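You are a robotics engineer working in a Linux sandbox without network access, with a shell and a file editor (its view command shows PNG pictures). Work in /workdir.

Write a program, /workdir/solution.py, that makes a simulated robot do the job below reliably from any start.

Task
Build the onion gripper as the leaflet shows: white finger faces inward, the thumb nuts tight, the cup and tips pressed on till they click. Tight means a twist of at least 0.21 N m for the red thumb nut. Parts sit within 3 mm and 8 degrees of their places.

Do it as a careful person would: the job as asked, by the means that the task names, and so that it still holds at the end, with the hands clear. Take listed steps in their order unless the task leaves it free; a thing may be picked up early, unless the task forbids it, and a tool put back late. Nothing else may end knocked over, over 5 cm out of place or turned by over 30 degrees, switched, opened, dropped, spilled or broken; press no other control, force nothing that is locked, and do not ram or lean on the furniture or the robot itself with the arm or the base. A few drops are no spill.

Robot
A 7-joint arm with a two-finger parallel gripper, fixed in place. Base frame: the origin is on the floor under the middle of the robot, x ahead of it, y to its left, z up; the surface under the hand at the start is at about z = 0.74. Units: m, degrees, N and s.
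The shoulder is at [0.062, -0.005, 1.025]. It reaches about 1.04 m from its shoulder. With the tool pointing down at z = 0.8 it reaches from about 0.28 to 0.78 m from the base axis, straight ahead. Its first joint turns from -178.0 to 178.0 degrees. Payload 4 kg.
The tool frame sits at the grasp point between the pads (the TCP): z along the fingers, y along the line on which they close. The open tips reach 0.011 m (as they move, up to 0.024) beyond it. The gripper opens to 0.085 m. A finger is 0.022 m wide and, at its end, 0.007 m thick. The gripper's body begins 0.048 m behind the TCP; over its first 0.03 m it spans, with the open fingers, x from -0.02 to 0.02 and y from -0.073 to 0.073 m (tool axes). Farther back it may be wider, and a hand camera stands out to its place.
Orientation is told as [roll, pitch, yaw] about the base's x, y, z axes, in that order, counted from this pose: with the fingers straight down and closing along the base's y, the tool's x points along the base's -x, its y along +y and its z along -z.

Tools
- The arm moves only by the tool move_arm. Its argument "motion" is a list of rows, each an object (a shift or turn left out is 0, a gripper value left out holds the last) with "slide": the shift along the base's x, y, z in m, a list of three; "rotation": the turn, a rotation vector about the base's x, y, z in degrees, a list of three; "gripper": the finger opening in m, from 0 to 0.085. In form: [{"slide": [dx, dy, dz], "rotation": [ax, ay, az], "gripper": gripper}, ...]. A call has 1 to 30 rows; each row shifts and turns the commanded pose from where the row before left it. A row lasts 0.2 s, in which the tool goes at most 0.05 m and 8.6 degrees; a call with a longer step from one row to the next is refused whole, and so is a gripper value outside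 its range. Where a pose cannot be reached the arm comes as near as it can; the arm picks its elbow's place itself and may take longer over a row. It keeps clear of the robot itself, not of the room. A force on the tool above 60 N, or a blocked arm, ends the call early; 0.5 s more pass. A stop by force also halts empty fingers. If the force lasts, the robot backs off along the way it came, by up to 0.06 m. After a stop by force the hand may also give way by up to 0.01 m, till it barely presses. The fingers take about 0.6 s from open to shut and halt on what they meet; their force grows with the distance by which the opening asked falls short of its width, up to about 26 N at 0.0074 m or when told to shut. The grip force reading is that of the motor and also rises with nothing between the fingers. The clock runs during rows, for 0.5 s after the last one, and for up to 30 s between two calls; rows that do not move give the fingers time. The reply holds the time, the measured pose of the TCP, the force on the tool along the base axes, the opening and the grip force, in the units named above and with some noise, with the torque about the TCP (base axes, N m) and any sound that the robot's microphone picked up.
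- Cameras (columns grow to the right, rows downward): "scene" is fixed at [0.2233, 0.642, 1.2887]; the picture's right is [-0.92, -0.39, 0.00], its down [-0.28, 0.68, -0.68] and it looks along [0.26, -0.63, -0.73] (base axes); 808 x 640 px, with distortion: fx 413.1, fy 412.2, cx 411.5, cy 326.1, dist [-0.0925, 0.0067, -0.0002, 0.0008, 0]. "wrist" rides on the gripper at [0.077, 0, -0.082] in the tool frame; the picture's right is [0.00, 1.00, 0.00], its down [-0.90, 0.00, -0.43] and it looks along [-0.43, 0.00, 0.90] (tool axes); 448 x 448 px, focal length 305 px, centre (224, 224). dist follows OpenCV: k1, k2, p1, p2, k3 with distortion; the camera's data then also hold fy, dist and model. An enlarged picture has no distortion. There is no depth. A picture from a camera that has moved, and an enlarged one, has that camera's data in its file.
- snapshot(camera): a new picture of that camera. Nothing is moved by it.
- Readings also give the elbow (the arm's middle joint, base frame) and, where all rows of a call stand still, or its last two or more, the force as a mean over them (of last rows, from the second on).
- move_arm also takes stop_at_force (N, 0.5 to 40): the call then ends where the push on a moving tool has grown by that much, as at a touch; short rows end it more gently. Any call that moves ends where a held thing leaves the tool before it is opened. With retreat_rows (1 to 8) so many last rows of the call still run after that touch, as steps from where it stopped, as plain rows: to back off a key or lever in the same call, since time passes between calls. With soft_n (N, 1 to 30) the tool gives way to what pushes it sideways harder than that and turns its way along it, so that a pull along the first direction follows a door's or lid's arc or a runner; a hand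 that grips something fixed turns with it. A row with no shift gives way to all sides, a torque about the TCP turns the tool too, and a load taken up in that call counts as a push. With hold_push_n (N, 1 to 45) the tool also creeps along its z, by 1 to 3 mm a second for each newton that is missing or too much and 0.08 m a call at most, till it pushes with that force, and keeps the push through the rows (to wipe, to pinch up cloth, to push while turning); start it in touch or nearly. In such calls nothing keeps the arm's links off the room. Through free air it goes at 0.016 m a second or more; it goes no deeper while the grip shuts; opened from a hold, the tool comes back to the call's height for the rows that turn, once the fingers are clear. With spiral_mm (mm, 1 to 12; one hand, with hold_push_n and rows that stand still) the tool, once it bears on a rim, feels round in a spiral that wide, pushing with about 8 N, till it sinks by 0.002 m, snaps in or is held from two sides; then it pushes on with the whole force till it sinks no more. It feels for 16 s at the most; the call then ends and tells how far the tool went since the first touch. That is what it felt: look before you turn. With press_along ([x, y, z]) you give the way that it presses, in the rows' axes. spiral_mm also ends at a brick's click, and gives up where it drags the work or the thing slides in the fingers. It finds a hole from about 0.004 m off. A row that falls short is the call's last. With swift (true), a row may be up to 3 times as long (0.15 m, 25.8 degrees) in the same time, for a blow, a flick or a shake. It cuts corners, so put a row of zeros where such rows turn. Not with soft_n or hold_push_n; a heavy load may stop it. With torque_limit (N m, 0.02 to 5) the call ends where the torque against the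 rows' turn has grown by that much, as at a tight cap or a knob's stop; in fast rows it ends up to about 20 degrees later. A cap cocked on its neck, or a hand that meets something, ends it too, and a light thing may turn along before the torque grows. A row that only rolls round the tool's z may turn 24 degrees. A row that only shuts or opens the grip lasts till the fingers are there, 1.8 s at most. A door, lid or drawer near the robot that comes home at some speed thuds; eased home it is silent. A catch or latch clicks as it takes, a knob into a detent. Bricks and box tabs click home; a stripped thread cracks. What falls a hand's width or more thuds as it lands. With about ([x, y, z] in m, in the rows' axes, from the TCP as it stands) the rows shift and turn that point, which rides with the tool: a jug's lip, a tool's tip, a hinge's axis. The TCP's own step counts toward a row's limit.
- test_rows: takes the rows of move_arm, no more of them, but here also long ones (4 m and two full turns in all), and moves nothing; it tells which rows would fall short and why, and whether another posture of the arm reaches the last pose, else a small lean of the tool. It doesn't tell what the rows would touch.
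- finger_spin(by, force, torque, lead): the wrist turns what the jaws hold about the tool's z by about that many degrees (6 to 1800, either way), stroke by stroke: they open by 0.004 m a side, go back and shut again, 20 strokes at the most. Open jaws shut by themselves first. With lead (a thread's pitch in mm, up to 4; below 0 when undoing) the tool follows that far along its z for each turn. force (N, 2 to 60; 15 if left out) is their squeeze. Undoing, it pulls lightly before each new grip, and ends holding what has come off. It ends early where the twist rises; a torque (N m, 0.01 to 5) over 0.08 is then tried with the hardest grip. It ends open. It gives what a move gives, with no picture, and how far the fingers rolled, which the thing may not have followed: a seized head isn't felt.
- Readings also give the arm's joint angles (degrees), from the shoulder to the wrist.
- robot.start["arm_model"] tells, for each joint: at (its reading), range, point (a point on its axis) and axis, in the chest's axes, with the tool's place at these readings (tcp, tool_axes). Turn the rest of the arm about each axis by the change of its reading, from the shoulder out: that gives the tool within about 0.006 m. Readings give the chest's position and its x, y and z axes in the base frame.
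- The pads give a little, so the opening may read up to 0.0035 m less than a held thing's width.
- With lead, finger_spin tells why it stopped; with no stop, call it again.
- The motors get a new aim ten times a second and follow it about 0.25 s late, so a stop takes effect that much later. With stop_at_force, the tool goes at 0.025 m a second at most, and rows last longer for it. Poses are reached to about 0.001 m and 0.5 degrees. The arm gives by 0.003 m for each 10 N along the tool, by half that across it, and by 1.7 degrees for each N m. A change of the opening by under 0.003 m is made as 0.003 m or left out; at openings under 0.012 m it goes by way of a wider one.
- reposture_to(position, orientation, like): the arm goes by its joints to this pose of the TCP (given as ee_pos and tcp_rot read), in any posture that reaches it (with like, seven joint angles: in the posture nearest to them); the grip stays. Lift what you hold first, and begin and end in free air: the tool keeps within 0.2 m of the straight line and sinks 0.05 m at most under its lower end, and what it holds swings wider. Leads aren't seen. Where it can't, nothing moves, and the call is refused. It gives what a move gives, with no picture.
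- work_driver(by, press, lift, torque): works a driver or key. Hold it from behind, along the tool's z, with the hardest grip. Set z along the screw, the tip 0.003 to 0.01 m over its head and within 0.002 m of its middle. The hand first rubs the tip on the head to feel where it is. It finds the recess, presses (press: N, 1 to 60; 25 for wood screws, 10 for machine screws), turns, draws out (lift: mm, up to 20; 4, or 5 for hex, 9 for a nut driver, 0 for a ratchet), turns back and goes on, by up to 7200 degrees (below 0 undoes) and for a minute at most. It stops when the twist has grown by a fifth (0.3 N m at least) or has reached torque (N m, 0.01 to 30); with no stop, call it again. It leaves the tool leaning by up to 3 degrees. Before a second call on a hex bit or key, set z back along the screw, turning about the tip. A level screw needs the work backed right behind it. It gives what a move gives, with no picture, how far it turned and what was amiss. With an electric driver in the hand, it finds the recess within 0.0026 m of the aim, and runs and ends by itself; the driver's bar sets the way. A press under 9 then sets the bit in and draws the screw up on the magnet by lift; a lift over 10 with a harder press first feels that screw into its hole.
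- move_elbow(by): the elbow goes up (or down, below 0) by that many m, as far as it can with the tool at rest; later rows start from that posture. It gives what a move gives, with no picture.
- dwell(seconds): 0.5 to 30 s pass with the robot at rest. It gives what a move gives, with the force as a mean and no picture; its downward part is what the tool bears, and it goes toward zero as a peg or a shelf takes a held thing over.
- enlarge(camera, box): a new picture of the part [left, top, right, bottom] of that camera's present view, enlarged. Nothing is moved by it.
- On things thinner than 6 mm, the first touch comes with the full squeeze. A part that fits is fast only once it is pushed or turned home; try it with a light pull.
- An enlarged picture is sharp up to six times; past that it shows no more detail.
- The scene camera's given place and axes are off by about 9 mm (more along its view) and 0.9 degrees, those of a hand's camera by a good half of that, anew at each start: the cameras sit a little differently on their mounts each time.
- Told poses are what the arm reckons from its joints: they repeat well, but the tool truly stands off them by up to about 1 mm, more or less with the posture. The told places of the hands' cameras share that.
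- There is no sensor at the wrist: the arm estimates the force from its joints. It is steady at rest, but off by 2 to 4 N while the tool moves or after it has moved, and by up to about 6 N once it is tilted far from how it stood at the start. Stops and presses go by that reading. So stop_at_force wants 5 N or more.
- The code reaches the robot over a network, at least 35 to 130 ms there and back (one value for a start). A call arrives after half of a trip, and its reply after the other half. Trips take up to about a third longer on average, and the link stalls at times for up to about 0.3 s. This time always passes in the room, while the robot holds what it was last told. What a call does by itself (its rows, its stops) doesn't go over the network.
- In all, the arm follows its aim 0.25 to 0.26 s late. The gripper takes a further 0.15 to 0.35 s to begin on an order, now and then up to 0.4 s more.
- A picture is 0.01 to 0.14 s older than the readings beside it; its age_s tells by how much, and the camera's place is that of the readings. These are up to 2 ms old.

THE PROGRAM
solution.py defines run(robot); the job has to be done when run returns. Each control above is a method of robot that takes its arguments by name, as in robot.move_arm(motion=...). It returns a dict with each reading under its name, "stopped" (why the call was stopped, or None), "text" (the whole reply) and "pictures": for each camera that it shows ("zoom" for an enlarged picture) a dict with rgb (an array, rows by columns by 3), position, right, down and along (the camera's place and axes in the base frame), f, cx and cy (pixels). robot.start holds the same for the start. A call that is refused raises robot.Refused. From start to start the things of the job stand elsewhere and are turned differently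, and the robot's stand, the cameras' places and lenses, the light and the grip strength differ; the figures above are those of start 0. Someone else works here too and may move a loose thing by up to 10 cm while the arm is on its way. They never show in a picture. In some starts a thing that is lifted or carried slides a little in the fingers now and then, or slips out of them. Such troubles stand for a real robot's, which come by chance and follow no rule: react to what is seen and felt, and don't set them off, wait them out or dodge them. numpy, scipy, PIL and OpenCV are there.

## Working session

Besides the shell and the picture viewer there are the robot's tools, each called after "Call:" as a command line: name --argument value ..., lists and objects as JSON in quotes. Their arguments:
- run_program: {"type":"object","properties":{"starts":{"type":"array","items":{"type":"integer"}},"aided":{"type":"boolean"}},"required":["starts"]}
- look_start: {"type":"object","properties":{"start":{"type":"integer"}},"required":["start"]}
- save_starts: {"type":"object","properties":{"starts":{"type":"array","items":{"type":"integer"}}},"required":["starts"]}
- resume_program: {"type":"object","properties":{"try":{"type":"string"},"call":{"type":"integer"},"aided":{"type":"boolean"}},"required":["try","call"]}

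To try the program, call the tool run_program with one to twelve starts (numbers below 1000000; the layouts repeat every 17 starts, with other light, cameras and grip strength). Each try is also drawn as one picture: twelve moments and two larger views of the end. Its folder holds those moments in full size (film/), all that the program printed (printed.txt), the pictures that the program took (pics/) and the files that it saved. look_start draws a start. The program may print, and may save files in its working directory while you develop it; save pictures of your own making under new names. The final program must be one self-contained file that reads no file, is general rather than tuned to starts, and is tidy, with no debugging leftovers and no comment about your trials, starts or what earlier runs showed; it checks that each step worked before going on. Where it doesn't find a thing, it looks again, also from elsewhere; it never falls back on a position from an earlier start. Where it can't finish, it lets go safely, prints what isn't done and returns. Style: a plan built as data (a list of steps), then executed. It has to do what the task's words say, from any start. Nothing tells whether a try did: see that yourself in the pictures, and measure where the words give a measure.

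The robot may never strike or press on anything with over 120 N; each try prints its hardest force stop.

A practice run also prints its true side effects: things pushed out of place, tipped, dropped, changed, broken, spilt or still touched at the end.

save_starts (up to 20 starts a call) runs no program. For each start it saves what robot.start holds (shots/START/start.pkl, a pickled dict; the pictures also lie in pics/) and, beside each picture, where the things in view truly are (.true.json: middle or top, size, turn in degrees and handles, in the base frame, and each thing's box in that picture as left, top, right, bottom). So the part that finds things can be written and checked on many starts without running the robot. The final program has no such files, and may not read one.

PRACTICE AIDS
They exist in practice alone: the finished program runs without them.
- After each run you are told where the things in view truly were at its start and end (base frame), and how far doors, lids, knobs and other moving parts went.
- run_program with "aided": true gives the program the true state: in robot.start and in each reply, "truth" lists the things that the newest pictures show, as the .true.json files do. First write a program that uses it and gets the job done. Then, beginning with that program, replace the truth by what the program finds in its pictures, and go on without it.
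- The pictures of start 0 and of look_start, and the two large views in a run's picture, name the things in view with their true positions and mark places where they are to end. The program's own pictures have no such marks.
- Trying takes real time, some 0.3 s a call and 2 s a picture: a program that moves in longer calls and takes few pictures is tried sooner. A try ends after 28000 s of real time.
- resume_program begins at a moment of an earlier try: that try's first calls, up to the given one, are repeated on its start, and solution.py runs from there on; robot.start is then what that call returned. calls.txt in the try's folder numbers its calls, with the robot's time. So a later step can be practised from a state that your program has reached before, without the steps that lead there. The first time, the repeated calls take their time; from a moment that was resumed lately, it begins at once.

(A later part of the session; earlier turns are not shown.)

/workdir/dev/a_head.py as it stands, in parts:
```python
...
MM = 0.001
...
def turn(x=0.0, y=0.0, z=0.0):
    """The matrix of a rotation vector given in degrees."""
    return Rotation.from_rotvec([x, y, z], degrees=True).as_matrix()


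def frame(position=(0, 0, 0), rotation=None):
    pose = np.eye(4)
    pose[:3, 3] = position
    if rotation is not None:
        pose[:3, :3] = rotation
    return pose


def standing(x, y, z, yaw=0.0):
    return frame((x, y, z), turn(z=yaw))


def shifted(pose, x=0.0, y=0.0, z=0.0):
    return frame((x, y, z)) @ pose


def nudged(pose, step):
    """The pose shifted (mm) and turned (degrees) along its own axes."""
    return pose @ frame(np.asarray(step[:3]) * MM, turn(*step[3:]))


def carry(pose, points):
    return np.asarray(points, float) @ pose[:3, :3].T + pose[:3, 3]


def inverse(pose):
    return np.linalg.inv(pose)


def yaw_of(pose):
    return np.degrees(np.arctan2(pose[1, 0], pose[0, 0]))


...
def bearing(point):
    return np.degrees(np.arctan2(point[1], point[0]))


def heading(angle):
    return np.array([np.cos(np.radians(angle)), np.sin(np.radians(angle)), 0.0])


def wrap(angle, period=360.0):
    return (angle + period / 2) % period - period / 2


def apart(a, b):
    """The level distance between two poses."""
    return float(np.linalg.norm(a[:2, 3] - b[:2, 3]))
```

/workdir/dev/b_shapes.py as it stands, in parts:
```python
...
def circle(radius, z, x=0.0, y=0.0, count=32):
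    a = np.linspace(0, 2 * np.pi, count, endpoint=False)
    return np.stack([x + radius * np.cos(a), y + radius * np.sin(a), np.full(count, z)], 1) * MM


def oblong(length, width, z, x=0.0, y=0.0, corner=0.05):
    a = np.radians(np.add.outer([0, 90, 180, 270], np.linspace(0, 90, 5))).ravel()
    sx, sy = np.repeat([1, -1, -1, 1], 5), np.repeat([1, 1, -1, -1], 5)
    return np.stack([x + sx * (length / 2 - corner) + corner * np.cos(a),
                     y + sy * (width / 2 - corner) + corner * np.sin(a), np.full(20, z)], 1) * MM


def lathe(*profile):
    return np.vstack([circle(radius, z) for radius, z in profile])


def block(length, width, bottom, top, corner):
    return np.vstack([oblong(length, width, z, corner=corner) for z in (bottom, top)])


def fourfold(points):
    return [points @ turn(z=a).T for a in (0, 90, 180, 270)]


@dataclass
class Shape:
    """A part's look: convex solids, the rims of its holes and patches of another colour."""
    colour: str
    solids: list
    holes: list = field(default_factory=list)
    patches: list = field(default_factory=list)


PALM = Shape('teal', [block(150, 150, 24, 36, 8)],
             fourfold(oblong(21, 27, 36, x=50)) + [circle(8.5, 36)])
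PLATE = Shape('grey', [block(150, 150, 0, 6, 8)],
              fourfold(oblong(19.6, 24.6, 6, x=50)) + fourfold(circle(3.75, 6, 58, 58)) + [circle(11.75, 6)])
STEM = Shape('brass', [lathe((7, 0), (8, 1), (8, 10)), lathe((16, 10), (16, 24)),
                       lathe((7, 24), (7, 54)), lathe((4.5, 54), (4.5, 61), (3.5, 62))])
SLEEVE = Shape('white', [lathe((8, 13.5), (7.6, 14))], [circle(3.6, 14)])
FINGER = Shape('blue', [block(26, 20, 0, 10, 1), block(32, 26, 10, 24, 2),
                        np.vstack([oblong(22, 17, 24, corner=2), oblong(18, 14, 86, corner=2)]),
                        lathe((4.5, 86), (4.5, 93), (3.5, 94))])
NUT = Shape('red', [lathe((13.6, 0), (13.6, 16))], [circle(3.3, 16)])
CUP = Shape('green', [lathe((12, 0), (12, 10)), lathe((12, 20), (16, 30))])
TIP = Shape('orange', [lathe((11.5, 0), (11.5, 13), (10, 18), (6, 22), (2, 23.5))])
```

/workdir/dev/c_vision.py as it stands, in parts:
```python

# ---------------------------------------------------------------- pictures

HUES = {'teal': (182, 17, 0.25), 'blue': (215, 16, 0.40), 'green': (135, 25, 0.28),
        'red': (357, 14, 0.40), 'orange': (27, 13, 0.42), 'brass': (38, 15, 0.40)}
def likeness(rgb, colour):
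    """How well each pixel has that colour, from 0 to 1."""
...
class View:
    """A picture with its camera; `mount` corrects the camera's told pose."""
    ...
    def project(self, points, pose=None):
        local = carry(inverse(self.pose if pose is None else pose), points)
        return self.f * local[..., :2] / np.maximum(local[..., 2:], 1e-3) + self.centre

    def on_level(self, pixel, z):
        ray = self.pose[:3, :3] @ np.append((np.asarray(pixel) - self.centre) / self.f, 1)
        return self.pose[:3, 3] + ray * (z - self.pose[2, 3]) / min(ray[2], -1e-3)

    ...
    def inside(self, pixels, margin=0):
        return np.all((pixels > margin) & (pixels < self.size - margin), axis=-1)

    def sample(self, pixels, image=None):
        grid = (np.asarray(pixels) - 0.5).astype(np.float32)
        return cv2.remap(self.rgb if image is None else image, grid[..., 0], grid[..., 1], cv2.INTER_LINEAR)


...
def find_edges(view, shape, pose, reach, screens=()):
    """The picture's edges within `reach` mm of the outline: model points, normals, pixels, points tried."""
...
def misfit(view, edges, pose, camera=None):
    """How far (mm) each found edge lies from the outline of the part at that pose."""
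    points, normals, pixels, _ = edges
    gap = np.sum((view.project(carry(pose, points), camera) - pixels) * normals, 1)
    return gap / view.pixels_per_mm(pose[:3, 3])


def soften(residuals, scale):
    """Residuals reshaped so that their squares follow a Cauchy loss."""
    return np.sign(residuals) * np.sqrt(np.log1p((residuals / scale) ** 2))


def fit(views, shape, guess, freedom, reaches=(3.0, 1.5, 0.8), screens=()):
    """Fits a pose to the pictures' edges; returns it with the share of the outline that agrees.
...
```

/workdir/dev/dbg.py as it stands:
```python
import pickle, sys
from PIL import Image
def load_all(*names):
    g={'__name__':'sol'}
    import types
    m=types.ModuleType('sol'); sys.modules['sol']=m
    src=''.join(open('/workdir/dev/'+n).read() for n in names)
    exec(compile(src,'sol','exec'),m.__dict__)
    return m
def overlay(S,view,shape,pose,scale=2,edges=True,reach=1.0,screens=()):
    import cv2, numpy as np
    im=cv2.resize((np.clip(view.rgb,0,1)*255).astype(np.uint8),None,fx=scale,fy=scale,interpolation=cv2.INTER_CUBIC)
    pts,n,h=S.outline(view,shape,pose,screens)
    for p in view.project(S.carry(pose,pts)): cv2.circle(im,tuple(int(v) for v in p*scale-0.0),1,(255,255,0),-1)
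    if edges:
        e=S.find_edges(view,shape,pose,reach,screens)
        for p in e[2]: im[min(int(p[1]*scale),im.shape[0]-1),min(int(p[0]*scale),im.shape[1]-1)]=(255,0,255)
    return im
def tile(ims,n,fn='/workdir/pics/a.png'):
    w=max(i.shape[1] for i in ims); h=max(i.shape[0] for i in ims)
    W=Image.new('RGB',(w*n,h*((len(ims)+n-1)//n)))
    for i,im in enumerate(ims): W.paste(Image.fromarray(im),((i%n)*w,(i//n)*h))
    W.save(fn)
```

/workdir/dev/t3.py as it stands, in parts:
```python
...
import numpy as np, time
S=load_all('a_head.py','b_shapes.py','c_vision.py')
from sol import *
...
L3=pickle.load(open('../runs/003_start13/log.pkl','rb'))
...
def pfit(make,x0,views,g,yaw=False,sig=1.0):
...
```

View /workdir/pics/a.png

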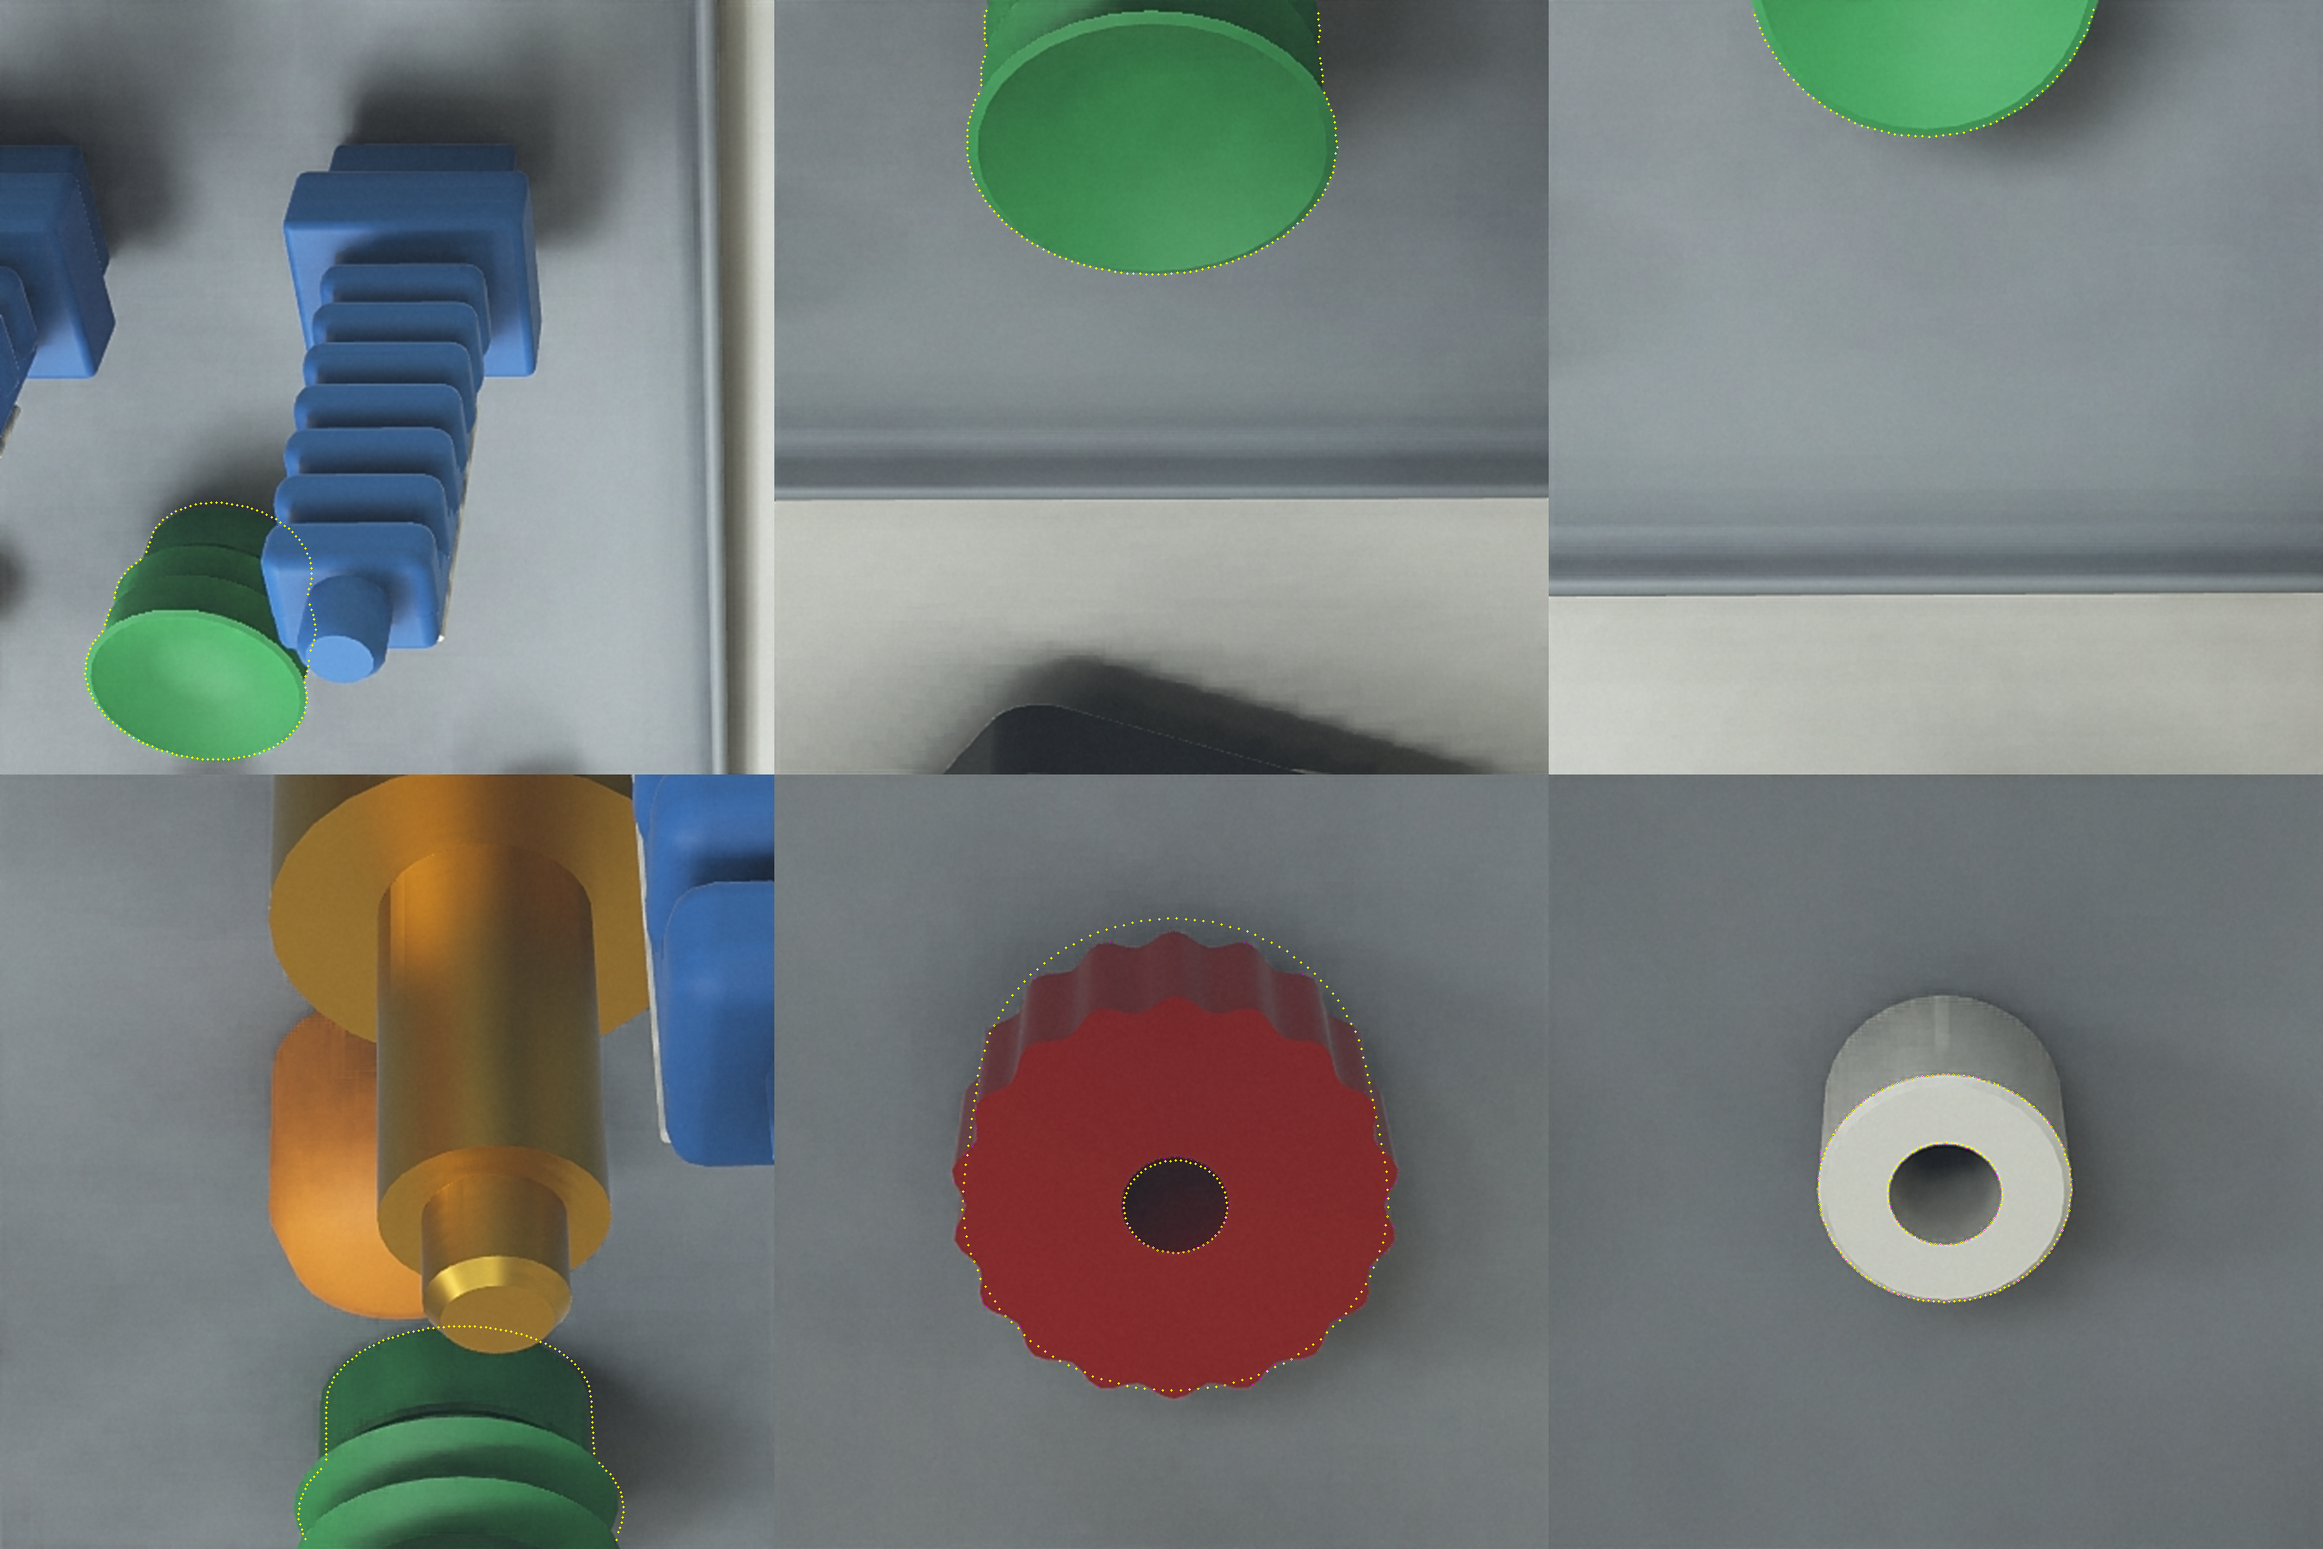

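```bash
cd /workdir/dev; cat > t5.py <<'EOF'
exec(open('t3.py').read().split("ims=[]")[0])
vv=[View(c,m) for t,p,R,c in L3 if t=='nutz']
mk=lambda r,z0,b: Shape('red',[lathe((r,z0),(r,16))])
sh,p=pfit(mk,[13.5,4,3.3],vv,standing(0.554,0.0255,0.7443),sig=3)
EOF
python3 t5.py
python3 - <<'EOF'
import re
s=open('b_shapes.py').read()
i=s.index('@dataclass')
s=s[:i]+'''@dataclass
class Shape:
    """A part's look: convex solids, the rims of its holes and patches of another colour.

    `rings` (weight, height, inner and outer radius) tell where its colour shows and where it doesn't.
    """
    colour: str
    solids: list
    rings: list
    holes: list = field(default_factory=list)
    patches: list = field(default_factory=list)


@dataclass(eq=False)
class Kind:
    """A kind of part. Lengths are in mm, heights are counted from its foot."""
    name: str
    count: int
    shape: Shape
    height: float
    radius: float                 # of its footprint, round the rectangle `half`
    half: tuple = (0, 0)
    period: float = 0             # it looks the same after a turn by this angle; 0: round
    width: float = 0              # between the pads
    tips: float = 0               # the height of the fingertips in the grip


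PALM = Kind('palm', 1, Shape(
    'teal', [oblong(150, 150, 36, corner=8)], [(0.5, 36, 18, 34), (0.5, 36, 66, 74), (-1, 36, 110, 120)],
    fourfold(oblong(21, 27, 36, x=50)) + [circle(8.5, 36)]), 36, 8, (67, 67), 90)
STEM = Kind('stem', 1, Shape(
    'brass', [lathe((6.5, 0), (7.5, 1), (7.5, 12)), lathe((16, 12), (16, 26)), lathe((8, 26), (8, 54)),
              lathe((5, 54), (5, 60.8), (3.8, 62))],
    [(0.7, 24, 9, 14), (0.3, 54, 0, 6), (-0.7, 20, 22, 26)]), 62, 16, width=16, tips=34)
SLEEVE = Kind('sleeve', 4, Shape(
    'white', [lathe((8, 13.5), (7.6, 14))], [(1, 14, 4.5, 7), (-0.5, 14, 0, 2.5), (-0.5, 12, 11, 14)],
    [circle(3.6, 14)]), 14, 8, width=16, tips=4)
FINGER = Kind('finger', 4, Shape(
    'blue', [block(25, 19, 0, 12, 1), np.vstack([block(32, 26, 13, 25, 2), block(30, 24, 12, 26, 1)]),
             np.vstack([oblong(21.6, 16.6, 26, corner=2), oblong(19.4, 14.4, 84.5, corner=2),
                        oblong(17.4, 12.4, 85.5, corner=1)]), lathe((5, 85), (5, 92.8), (3.8, 94))],
    [(0.6, 24, 9, 13), (0.4, 88, 0, 6), (-0.7, 20, 25, 29)],
    patches=[np.vstack([oblong(19, 1, 38, y=-9), oblong(19, 1, 84, y=-8)])]), 94, 3, (13, 10), 180, 20, 62)
PLATE = Kind('plate', 1, Shape(
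    'grey', [oblong(150, 150, 6, corner=8)], [(1, 6, 15, 36), (-1, 6, 0, 9)],
    fourfold(oblong(19.6, 24.6, 6, x=50)) + fourfold(circle(3.75, 6, 58, 58)) + [circle(11.75, 6)]),
    6, 8, (67, 67), 90)
NUT = Kind('nut', 4, Shape(
    'red', [lathe((13.5, 4), (13.5, 16))], [(1, 16, 5, 12), (-0.7, 12, 19, 23)], [circle(3.25, 16)]),
    16, 14, width=28, tips=6)
CUP = Kind('cup', 1, Shape(
    'green', [lathe((14, 0), (14, 9)), lathe((12.5, 10), (16.5, 13.6), (12.5, 17)),
              lathe((12.5, 17.3), (16.5, 20.8), (12.5, 24.3)), lathe((12.5, 23.5), (17.5, 29), (17.5, 29.5))],
    [(1, 27, 0, 14), (-0.7, 22, 23, 27)]), 30, 17.5, width=35, tips=8)
TIP = Kind('tip', 4, Shape(
    'orange', [lathe((11.6, 0), (11.6, 15.5), (10.8, 18.5), (9.2, 21), (5.5, 23), (1, 23.8))],
    [(1, 14, 0, 10), (-0.7, 12, 16, 20)]), 24, 11.6, width=23, tips=6)

TRAY_FLOOR = 4 * MM               # above the table
RAIL_TOP = 18 * MM


@dataclass(eq=False)
class Thing:
    kind: Kind
    pose: np.ndarray

'''
open('b_shapes.py','w').write(s)
EOF
cat > d_seek.py <<'EOF'

# ---------------------------------------------------------------- finding parts

def evidence(view, colour):
    """A picture that is high where the colour shows; for white and grey, the brightness."""
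    if colour in HUES:
        return likeness(view.rgb, colour)
    bright = view.rgb.mean(2) / np.percentile(view.rgb.mean(2), 90)
    return (bright * (0.3 + 0.7 * likeness(view.rgb, colour))).astype(np.float32)


def likely_places(view, kind, level, centre, radius):
    """The places on that level, near the centre, where the part's colour pattern shows; the best first."""
    cell = 2.0 if kind.period == 90 else 1.0
    ticks = np.arange(-radius / MM - 30, radius / MM + 30, cell) * MM
    x, y = np.meshgrid(centre[0] + ticks, centre[1] + ticks)
    image, score = evidence(view, kind.shape.colour), 0
    for weight, height, inner, outer in kind.shape.rings:
        pixels = view.project(np.stack([x, y, np.full_like(x, level + height * MM)], -1))
        span = np.arange(-int(outer / cell), int(outer / cell) + 1) * cell
        ring = np.hypot(*np.meshgrid(span, span))
        ring = ((ring >= inner) & (ring <= outer)).astype(np.float32)
        score = score + weight * cv2.filter2D(view.sample(pixels, image), -1, ring / ring.sum())
    score = cv2.GaussianBlur(score, (0, 0), 1.5)
    score[~view.inside(pixels, 6) | (np.hypot(x - centre[0], y - centre[1]) > radius)] = 0
    peaks = (score == maximum_filter(score, int(15 / cell))) & (score > (0.4 if kind.shape.colour in HUES else 0.1))
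    order = np.argsort(-score[peaks])
    return np.stack([x[peaks], y[peaks]], 1)[order][:kind.count + 6]


def square_yaw(view, kind, place):
    """The yaw of the palm or the plate, from the four openings round its middle."""
    angles = np.radians(np.arange(0, 360, 3))
    ring = np.stack([circle(radius, kind.height, count=120) for radius in (46, 50, 54)])
    values = view.sample(view.project(carry(place, ring)), evidence(view, kind.shape.colour)).mean(0)
    return np.degrees(np.angle(-np.sum(values * np.exp(4j * angles)))) / 4


def face_shows(view, pose):
    """Above 0 if the picture bears out the finger's white face at its -y side, below 0 if at the other."""
    grid = np.stack([[(x, 0, z) for x in (-6, -3, 0, 3, 6)] for z in (48, 55, 62, 69, 76)]).astype(float)
    ray = carry(inverse(pose), view.pose[:3, 3]) - [0, 0, 0.06]
    side = np.sign(ray[1])
    pixels = view.project(carry(pose, (grid + [0, side * 8.5, 0]) * MM))
    blue = likeness(view.sample(pixels), 'blue').mean()
    return side * (2 * blue - 1) * abs(ray[1]) / np.linalg.norm(ray)


def face_forward(views, pose):
    """The finger's pose, turned round if its white face is at the other side."""
    return pose if sum(face_shows(view, pose) for view in views) >= 0 else nudged(pose, [0, 0, 0, 0, 0, 180])


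def seek(view, kind, level, centre, radius, screens=()):
    """All parts of a kind that stand on about that level, near the centre."""
    found = []
    freedom = [8, 8, 3, 0, 0, 15 if kind.period else 0]
    for x, y in likely_places(view, kind, level, centre, radius):
        place = standing(x, y, level)
        if any(apart(place, thing.pose) < (2 * kind.radius + kind.half[1]) * MM for thing in found):
            continue
        yaws = {0: [0], 180: range(0, 180, 30)}.get(kind.period) or [square_yaw(view, kind, place)]
        fits = [fit([view], kind.shape, standing(x, y, level, yaw), freedom, (5, 2.5, 1.5), screens) for yaw in yaws]
        pose, agreement = max(fits, key=lambda result: result[1])
        if kind is FINGER:
            pose, agreement = fit([view], kind.shape, face_forward([view], pose), freedom, (2, 1.2), screens)
        if agreement > 0.6:
            found.append(Thing(kind, pose))
            found[-1].q = agreement
    return found

EOF
cat > t6.py <<'EOF'
from dbg import *
import numpy as np, time, json
S=load_all('a_head.py','b_shapes.py','c_vision.py','d_seek.py')
from sol import *
ims=[]
for s in range(17):
    d=pickle.load(open(f'../shots/{s}/start.pkl','rb')); v=View(d['pictures']['wrist'])
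    tr=json.load(open(f'../shots/{s}/pics/000_scene.true.json'))['things']
    c=v.on_level([224,200],0.744); t0=time.time(); out=[]; im=cv2.resize((v.rgb*255).astype(np.uint8),None,fx=1.2,fy=1.2)
    for k in (PALM,STEM,SLEEVE,FINGER,PLATE,NUT,CUP,TIP):
        for t in seek(v,k,{PALM:0.74,PLATE:0.758}.get(k,0.744),c,0.35):
            u=v.project(carry(t.pose,[0,0,k.height*MM/2]))*1.2
            cv2.putText(im,'%s%d'%(k.name[:2],t.q*100)+(' %d'%yaw_of(t.pose) if k.period else ''),tuple(int(a) for a in u),0,0.45,(255,255,0),1)
    print(s,round(time.time()-t0,1),end='; '); ims.append(im)
tile(ims[:12],4)
EOF
python3 t6.py
```

```text
[ 0.07 -0.16 -0.   13.22  2.02  3.3 ] [0.55406618 0.02533745 0.7443    ]
0 5.8; 1 5.0; 2 6.6; 3 4.7; 4 7.2; 5 5.6; 6 5.6; 7 6.0; 8 5.6; 9 4.4; 10 4.9; 11 6.2; 12 7.8; 13 5.9; 14 6.2; 15 5.2; 16 5.2; 
```

View /workdir/pics/a.png

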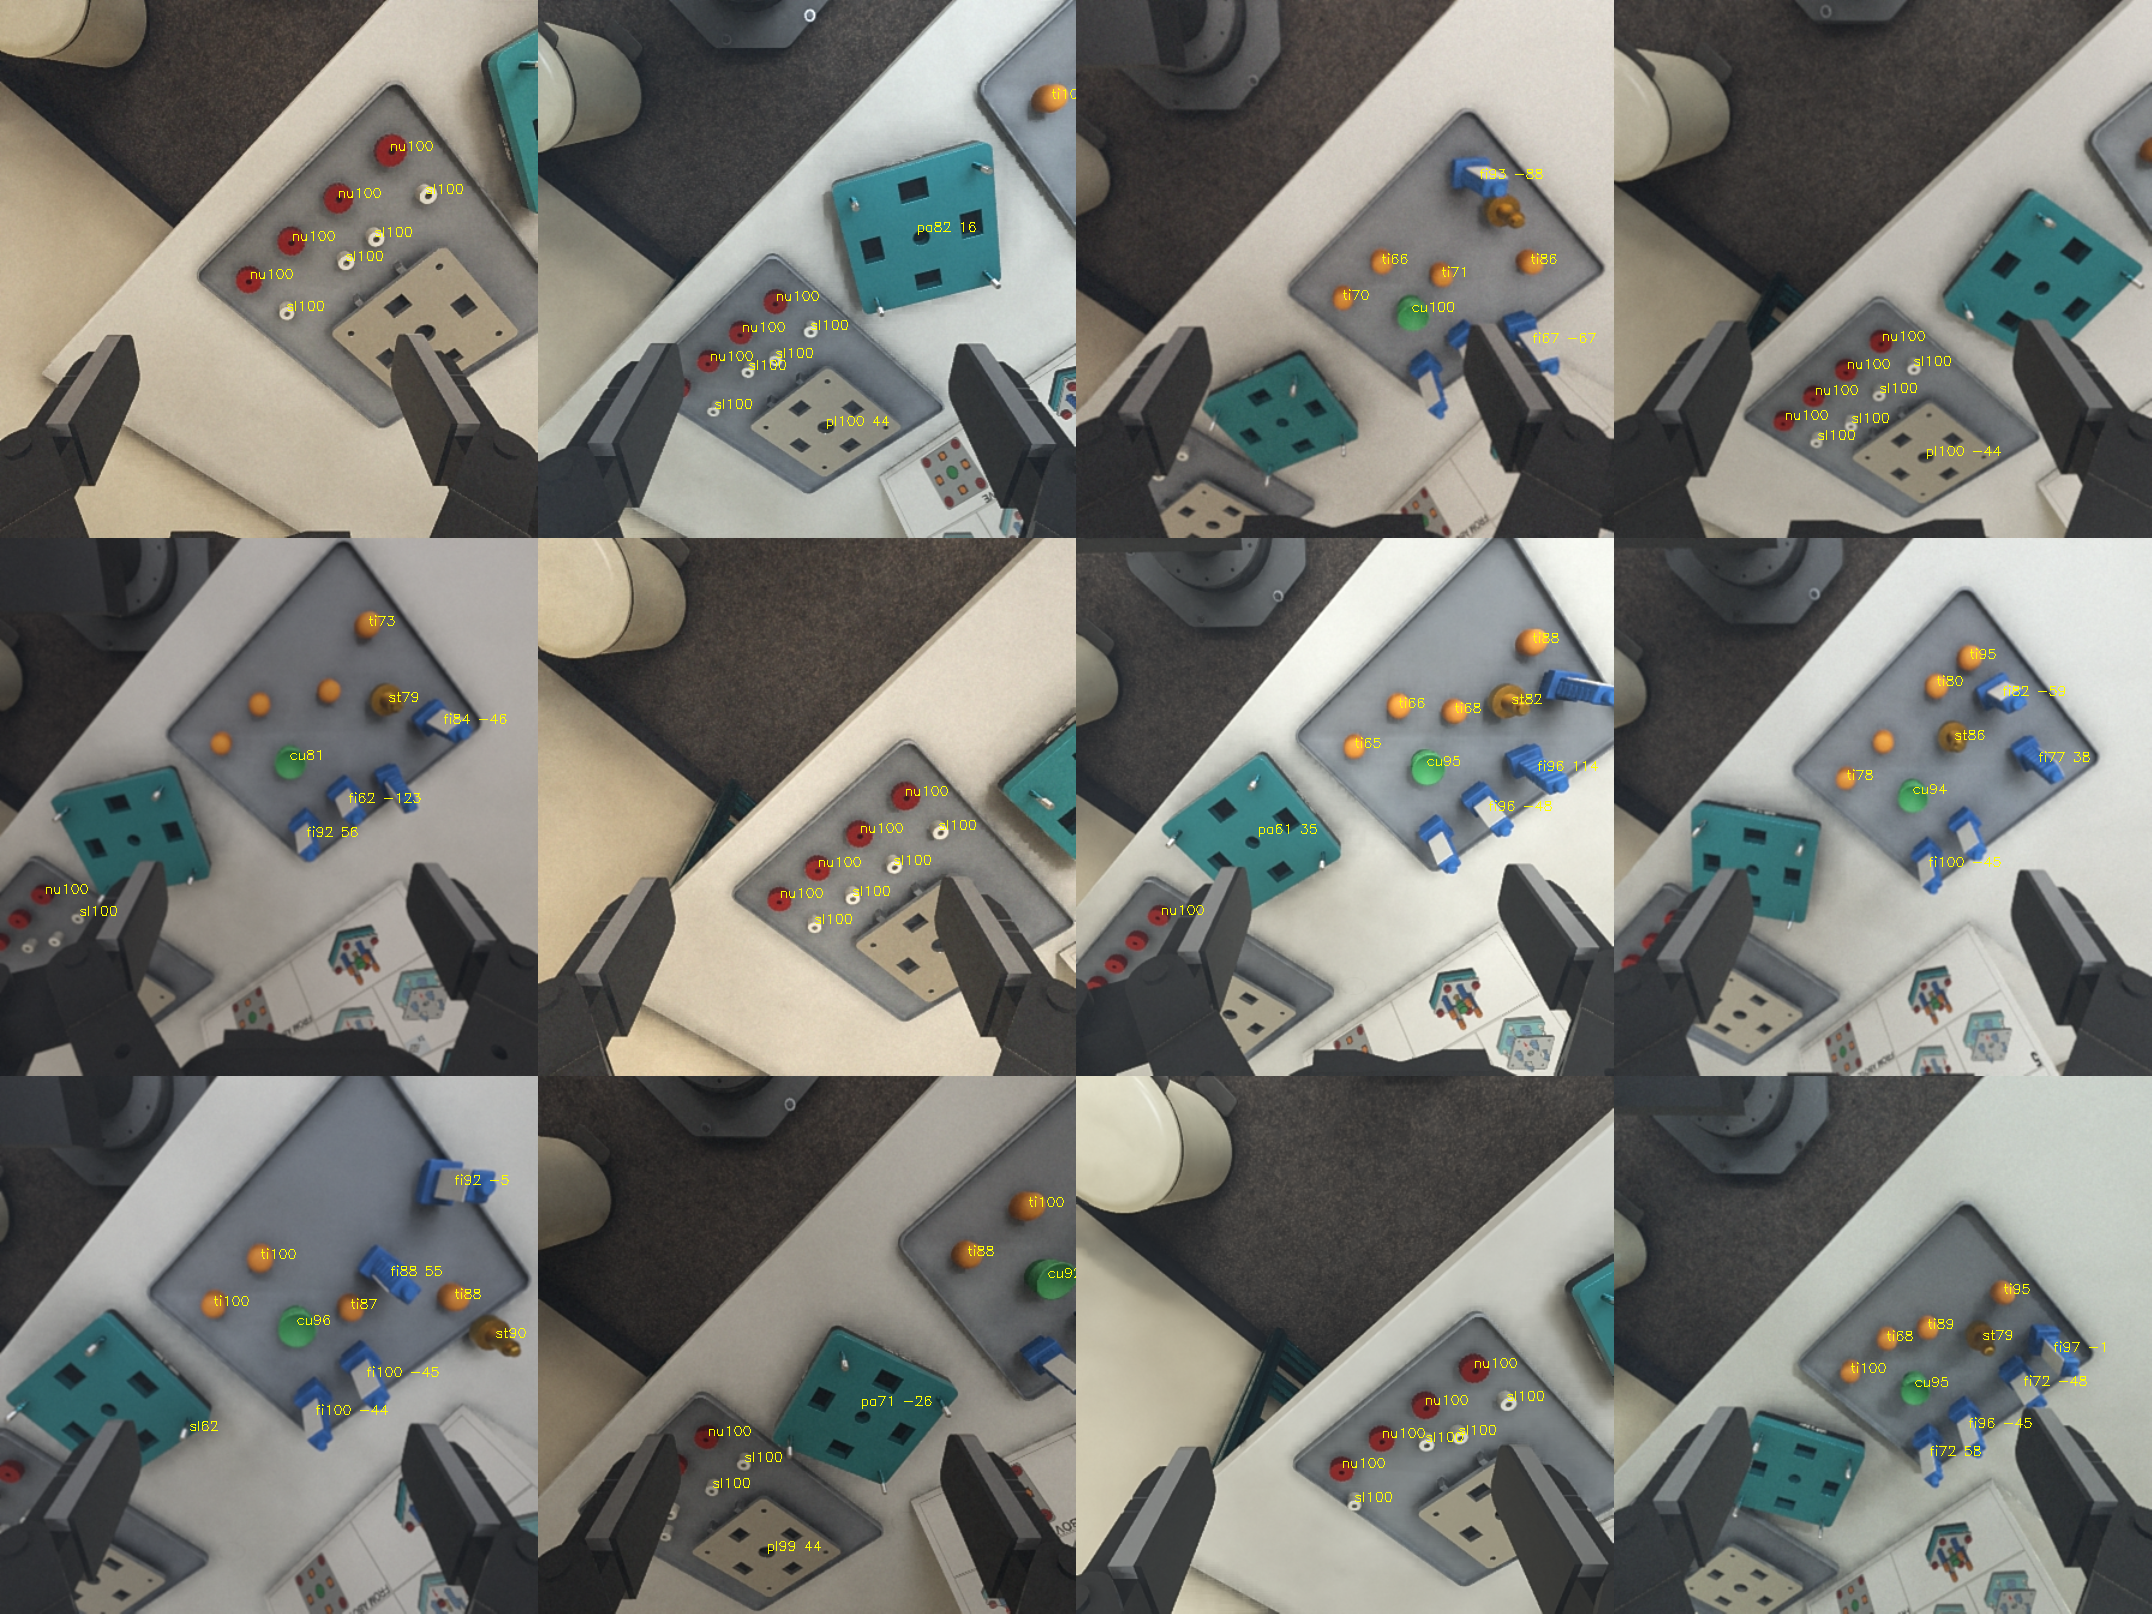

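```bash
cd /workdir/dev; sed -i "s/lathe((13.5, 4), (13.5, 16))/lathe((13.3, 2), (13.3, 16))/" b_shapes.py
cat > e_arm.py <<'EOF'

# ---------------------------------------------------------------- the arm

FINGERS_DOWN = np.diag([-1.0, 1.0, -1.0])
CAMERA = frame((0.077, 0, -0.082), np.array([[0, -0.903, -0.43], [1, 0, 0], [0, -0.43, 0.903]]))
CAMERA_LEAN = 25.5                # the tool's lean at which its camera looks straight down
SHOULDER = np.array([0.06, 0, 1.025])
WRIST_TO_TCP = 0.3095
WIDE_OPEN = 0.085


class Setback(Exception):
    """A step did not work as meant."""


def hand(position, yaw, lean=0.0):
    """A tool pose. At yaw 0 the camera is at the -x side; `lean` points the fingers towards that side."""
    return frame(position, turn(z=yaw) @ turn(y=lean) @ FINGERS_DOWN)


def hand_yaw(tool):
    return bearing(tool[:3, 1]) - 90


def wrist_of(tool):
    return tool[:3, 3] - WRIST_TO_TCP * tool[:3, 2] - SHOULDER


def winding(tool):
    """The tool's yaw against the arm's direction; the last joint's ends lie near 0 and 360."""
    return (hand_yaw(tool) - bearing(wrist_of(tool))) % 360


def reachable(tool):
    return 0.28 < np.linalg.norm(wrist_of(tool)) < 0.724 and 25 < winding(tool) < 335


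def tip_reach(opening):
    """How far the fingertips stand out beyond the TCP; they swing on an arc."""
    return np.sqrt(0.0575 ** 2 - (opening / 2 - 0.0055) ** 2) - 0.0333


def gripper_solids(opening):
    """The hand as convex solids in the tool frame: the eight of the fingers, then body, camera and box."""
    gap, tip = opening / 2 / MM, tip_reach(opening) / MM
    knuckle = 63 + 10 * opening / WIDE_OPEN

    def prism(half_width, corners):
        return np.array([(x, y, z) for x in (-half_width, half_width) for y, z in corners]) * MM

    def box(xs, ys, zs):
        return np.array([(x, y, z) for x in xs for y in ys for z in zs]) * MM

    finger = [box((-11, 11), (gap, gap + 7), (tip - 38, tip)),
              box((-9, 9), (gap + 7, gap + 14), (tip - 42, tip - 4)),
              prism(19.5, [(gap + 2, tip - 38), (gap + 13, tip - 38), (gap + 15, tip - 46), (20, -78), (6, -78)]),
              prism(14, [(gap + 14, tip - 42), (gap + 29, tip - 44), (gap + 33, tip - 50),
                         (knuckle, -66), (knuckle, -88), (gap + 14, -60)])]
    return (finger + [solid * [1, -1, 1] for solid in finger]
            + [box((-20, 20), (-35, 35), (-85, -48)), box((60, 106), (-17, 17), (-120, -74)),
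               box((-76, -38), (-19, 19), (-125, -76))])


def between(a, b, share):
    rotation = Rotation.from_matrix(b[:3, :3] @ a[:3, :3].T).as_rotvec() * share
    return frame(a[:3, 3] + share * (b[:3, 3] - a[:3, 3]), Rotation.from_rotvec(rotation).as_matrix() @ a[:3, :3])


def turn_between(a, b):
    return Rotation.from_matrix(b[:3, :3] @ a[:3, :3].T).as_rotvec(degrees=True)


def straight(a, b, step=0.035):
    """Poses from a (left out) to b, a row apart."""
    count = int(max(np.linalg.norm(b[:3, 3] - a[:3, 3]) / step, np.linalg.norm(turn_between(a, b)) / 8)) + 1
    return [between(a, b, (k + 1) / count) for k in range(count)]


class Arm:
    """Moves the tool. `tool` is its measured pose, `aim` the commanded one."""

    def __init__(self, robot):
        self.robot = robot
        self.read(robot.start)
        self.aim = self.tool.copy()

    def read(self, reply):
        self.reply = reply
        rotation = Rotation.from_euler('xyz', reply['tcp_rot'], degrees=True).as_matrix()
        self.tool = frame(reply['ee_pos'], rotation @ FINGERS_DOWN)
        self.opening = reply['grip_width']
        self.force = np.array(reply['contact_force'], float)
        self.stopped = reply['stopped']

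    def command(self, rows, **options):
        """Runs rows; tells whether they ran to their end."""
        self.read(self.robot.move_arm(motion=rows, **options))
        return not self.stopped

    def follow(self, poses, opening=None, **options):
        """Goes through the poses, a row each; tells whether it got to the last."""
        for first in range(0, len(poses), 30):
            rows = []
            for pose in poses[first:first + 30]:
                rows.append({'slide': (pose[:3, 3] - self.aim[:3, 3]).tolist(),
                             'rotation': turn_between(self.aim, pose).tolist()})
                self.aim = pose
            if opening is not None:
                rows[0]['gripper'] = float(opening)
            done = self.command(rows, **options)
            astray = np.linalg.norm(self.aim[:3, 3] - self.tool[:3, 3]) > 0.004
            self.aim = between(self.aim, self.tool, 1.0 if astray or not done else 0.4)
            if not done:
                return False
        return True

    def move(self, pose, step=0.035, **options):
        return self.follow(straight(self.aim, pose, step), **options)

    def must_follow(self, poses, **options):
        if not self.follow(poses, **options):
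            raise Setback('the arm stopped: %s' % self.stopped)

    def settle(self, pose, within=0.35 * MM):
        """Moves to the pose and corrects what the joints' friction leaves over."""
        self.must_follow(straight(self.aim, pose, 0.012))
        for _ in range(5):
            miss, twist = pose[:3, 3] - self.tool[:3, 3], turn_between(self.tool, pose)
            if np.linalg.norm(miss * [1, 1, 0.5]) < within and np.linalg.norm(twist) < 0.35:
                break
            self.command([{'slide': (0.9 * miss).tolist(), 'rotation': (0.8 * twist).tolist()}])
        self.aim = between(pose, self.tool, 0.5)

    def swing(self, a, b):
        """Poses from a to b round the shoulder, turning the way that the last joint allows."""
        joint = self.reply['joint angles'][6] + 180
        start = joint + wrap(winding(a) - joint)
        round_by = wrap(bearing(wrist_of(b)) - bearing(wrist_of(a)))
        turn_by = winding(b) - start + round_by
        level_b = frame(b[:3, 3], turn(z=-turn_by) @ b[:3, :3])
        radii = [np.linalg.norm(wrist_of(pose)[:2]) for pose in (a, b)]
        count = int(max(np.linalg.norm(b[:3, 3] - a[:3, 3]) / 0.033,
                        np.hypot(turn_by, np.linalg.norm(turn_between(a, level_b))) / 8)) + 1
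        poses = []
        for share in np.arange(1, count + 1) / count:
            pose = between(a, level_b, share)
            pose[:3, :3] = turn(z=share * turn_by) @ pose[:3, :3]
            wrist = (radii[0] + share * (radii[1] - radii[0])) * heading(bearing(wrist_of(a)) + share * round_by)
            pose[:2, 3] += (wrist - wrist_of(pose))[:2]
            poses += straight(poses[-1] if poses else a, pose, 0.048)
        return poses

    def travel(self, pose, height, opening=None):
        """Goes up to the height, over, and down to the pose."""
        def raised(low):
            return shifted(low, z=max(0.0, height - low[2, 3]))

        a, b = raised(self.aim), raised(pose)
        up = straight(self.aim, a, 0.025) if a[2, 3] > self.aim[2, 3] else []
        down = straight(b, pose, 0.025) if b[2, 3] > pose[2, 3] else []
        if opening is not None and up:
            self.must_follow(up)
            up = []
        self.must_follow(up + self.swing(a, b) + down, opening=opening)

    def grip(self, opening):
        self.command([{'gripper': float(np.clip(opening, 0, WIDE_OPEN))}])
        return self.opening

EOF
cat > f_bench.py <<'EOF'

# ---------------------------------------------------------------- what is known of the bench

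SMALL_KINDS = (STEM, SLEEVE, FINGER, NUT, CUP, TIP)


class Bench:
    """Looks at the bench with the hand's camera and keeps what it has found."""

    def __init__(self, robot, arm):
        self.robot, self.arm = robot, arm
        self.mount, self.balance = np.eye(4), np.ones(3)
        self.table = 0.74
        self.palm = None
        self.loose = []               # parts still to be fitted
        self.fitted = []              # parts on the palm, with poses in its frame

    def clear_height(self):
        """The TCP's height at which the fingertips pass over everything."""
        return self.table + 0.175

    def snapshot(self):
        return View(self.robot.snapshot(camera='wrist')['pictures']['wrist'], self.mount, self.balance)

    def close_up(self, kind, pose, margin=8):
        """An enlarged view of a part that is expected at the pose."""
        local = carry(inverse(self.arm.tool @ CAMERA @ self.mount) @ pose, np.vstack(kind.shape.solids))
        pixels = 305 * local[:, :2] / local[:, 2:] + 224
        low, high = pixels.min(0), pixels.max(0)
        half = np.clip((high - low).max() / 2 + margin * MM * 305 / local[:, 2].min(), 38, 224)
        middle = np.clip((low + high) / 2, half, 448 - half)
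        box = [int(v) for v in (*(middle - half), *(middle + half))]
        return View(self.robot.enlarge(camera='wrist', box=box)['pictures']['zoom'], self.mount, self.balance)

    def screens(self):
        """The gripper's fingers where they are now; they hide a part of each view."""
        return [carry(self.arm.tool, solid) for solid in gripper_solids(self.arm.opening)[:8]]

    def look_down(self, point, height=0.3):
        """A view from straight above the point, or from as near to that as the arm reaches."""
        direction = bearing(np.append(point[:2], 0) - SHOULDER)
        for back in np.arange(0.03, 0.4, 0.02):
            tool = hand((0, 0, 0), direction + 180, CAMERA_LEAN)
            eye = np.append(point[:2], self.table + height) - back * heading(direction)
            tool[:3, 3] = eye - (tool @ CAMERA)[:3, 3]
            if np.linalg.norm(wrist_of(tool)) < 0.71:
                break
        self.arm.travel(tool, self.clear_height(), WIDE_OPEN)
        return self.snapshot()

    def hints(self, kind, level):
        """Places where the scene camera shows something like that part."""
        view = View(self.robot.snapshot(camera='scene')['pictures']['scene'])
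        places = likely_places(view, kind, level, (0.3, 0), 0.7)
        return [place for place in places if 0.3 < np.linalg.norm(place) < 1.0 and place[0] > 0][:kind.count + 1]

    def sweep(self):
        """Places to look from that cover the bench, the nearest to the palm first."""
        places = [radius * heading(angle)[:2] for radius in (0.5, 0.75) for angle in range(-75, 76, 25)]
        middle = self.arm.tool if self.palm is None else self.palm
        return sorted(places, key=lambda place: np.linalg.norm(place - middle[:2, 3]))

    def find_palm(self):
        for place in self.hints(PALM, self.table) + self.sweep():
            for _ in range(2):
                view = self.look_down(place, 0.32)
                pale = view.rgb[(likeness(view.rgb, 'white') > 0.9)
                                & (view.rgb.mean(2) > np.percentile(view.rgb.mean(2), 80))]
                if len(pale):
                    self.balance = self.balance * pale.mean() / pale.mean(0)
                spots = likely_places(view, PALM, self.table, place, 0.22)
                if not len(spots):
                    break
                guess = standing(*spots[0], self.table, square_yaw(view, PALM, standing(*spots[0], self.table)))
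                pose, agreement = fit([view], PALM.shape, guess, [10, 10, 20, 1, 1, 5], (8, 4, 2, 1), self.screens())
                if agreement > 0.7:
                    self.palm = standing(*pose[:3, 3], yaw_of(pose))
                    return
                place = spots[0]
        raise Setback('the palm was not found')

    def calibrate(self):
        """Finds how the camera sits on the hand, from views of the palm, and the table's height, by a touch."""
        direction = bearing(self.palm[:3, 3] - SHOULDER)
        sights = []
        for wind, lean, distance, aside in ((180, 0, 0.21, 0.06), (180, 0, 0.21, -0.06), (90, 0, 0.3, 0),
                                            (90, 0, 0.19, 0), (270, 0, 0.21, -0.05), (270, 0, 0.21, 0.05)):
            tool = hand((0, 0, 0), direction + wind, lean)
            target = carry(tool @ CAMERA, [aside, -0.25 * distance, distance])
            tool[:3, 3] = carry(self.palm, [0, 0, PALM.height * MM]) - target
            while np.linalg.norm(wrist_of(tool)) > 0.71:
                tool = shifted(tool, *(-0.01 * heading(direction)))
            self.arm.travel(tool, self.table + 0.145)
            view, screens = self.snapshot(), self.screens()
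            pose, agreement = fit([view], PALM.shape, self.palm, [10, 10, 10, 1, 1, 3], (9, 5, 2.5, 1.2), screens)
            if agreement > 0.6:
                sights.append((view, find_edges(view, PALM.shape, pose, 1.0, screens)))
        if len(sights) < 4:
            raise Setback('the palm was not seen well enough to check the camera')
        self.solve_mount(sights, 10.0)
        spot = min(carry(self.palm, fourfold(np.array([28, 28, PALM.height]) * MM)), key=np.linalg.norm)
        above = hand(spot + [0, 0, tip_reach(0) + 0.012], direction + 180)
        self.arm.travel(above, self.table + 0.13, 0.0)
        if self.arm.move(shifted(above, z=-0.025), 0.002, stop_at_force=6):
            raise Setback('the palm was not felt')
        self.table = self.palm[2, 3] = self.arm.tool[2, 3] - tip_reach(0) - PALM.height * MM
        self.arm.move(shifted(above, z=0.04))
        self.solve_mount(sights, 0.001)

    def solve_mount(self, sights, height_doubt):
        def poses(values):
            return nudged(np.eye(4), values[:6]), nudged(self.palm, [*values[6:9], 0, 0, values[9]])

        def residuals(values):
            mount, palm = poses(values)
            gaps = [soften(misfit(view, edges, palm, view.told @ mount), 0.4) for view, edges in sights]
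            return np.concatenate(gaps + [values / [1, 1, 1, 0.2, 0.2, 0.2, 30, 30, height_doubt, 10]])

        self.mount, self.palm = poses(least_squares(residuals, np.zeros(10), x_scale=1.0).x)

EOF
cat > ../solution.py <<'EOF'
import sys; sys.path.insert(0,'/workdir/dev')
from dbg import *
import time
S=load_all('a_head.py','b_shapes.py','c_vision.py','d_seek.py','e_arm.py','f_bench.py')
from sol import *
def run(robot):
    t0=time.time()
    arm=Arm(robot); b=Bench(robot,arm)
    b.find_palm(); print('palm',b.palm[:3,3],yaw_of(b.palm),b.balance,arm.reply['joint angles'])
    b.calibrate(); print('palm',b.palm[:3,3],yaw_of(b.palm),'mount',np.round(b.mount[:3,3]*1000,2),np.round(Rotation.from_matrix(b.mount[:3,:3]).as_rotvec(degrees=True),2),arm.reply['joint angles'])
    log=[]
    for k in (NUT,FINGER,TIP):
        h=b.hints(k,b.table+TRAY_FLOOR); print(k.name,np.round(h,3).tolist())
        if len(h):
            p=np.median(h[:3],0)
            if k is NUT: p=p+0.1*heading(bearing(p)+35)[:2]
            v=b.look_down(p); log.append((k.name,p,v,b.screens())); print(arm.reply['joint angles'])
    pickle.dump((b.mount,b.balance,b.table,b.palm,[(n,p,v.__dict__,s) for n,p,v,s in log]),open('log.pkl','wb'))
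    print('real',time.time()-t0)
EOF
```

```text
(no output)
```

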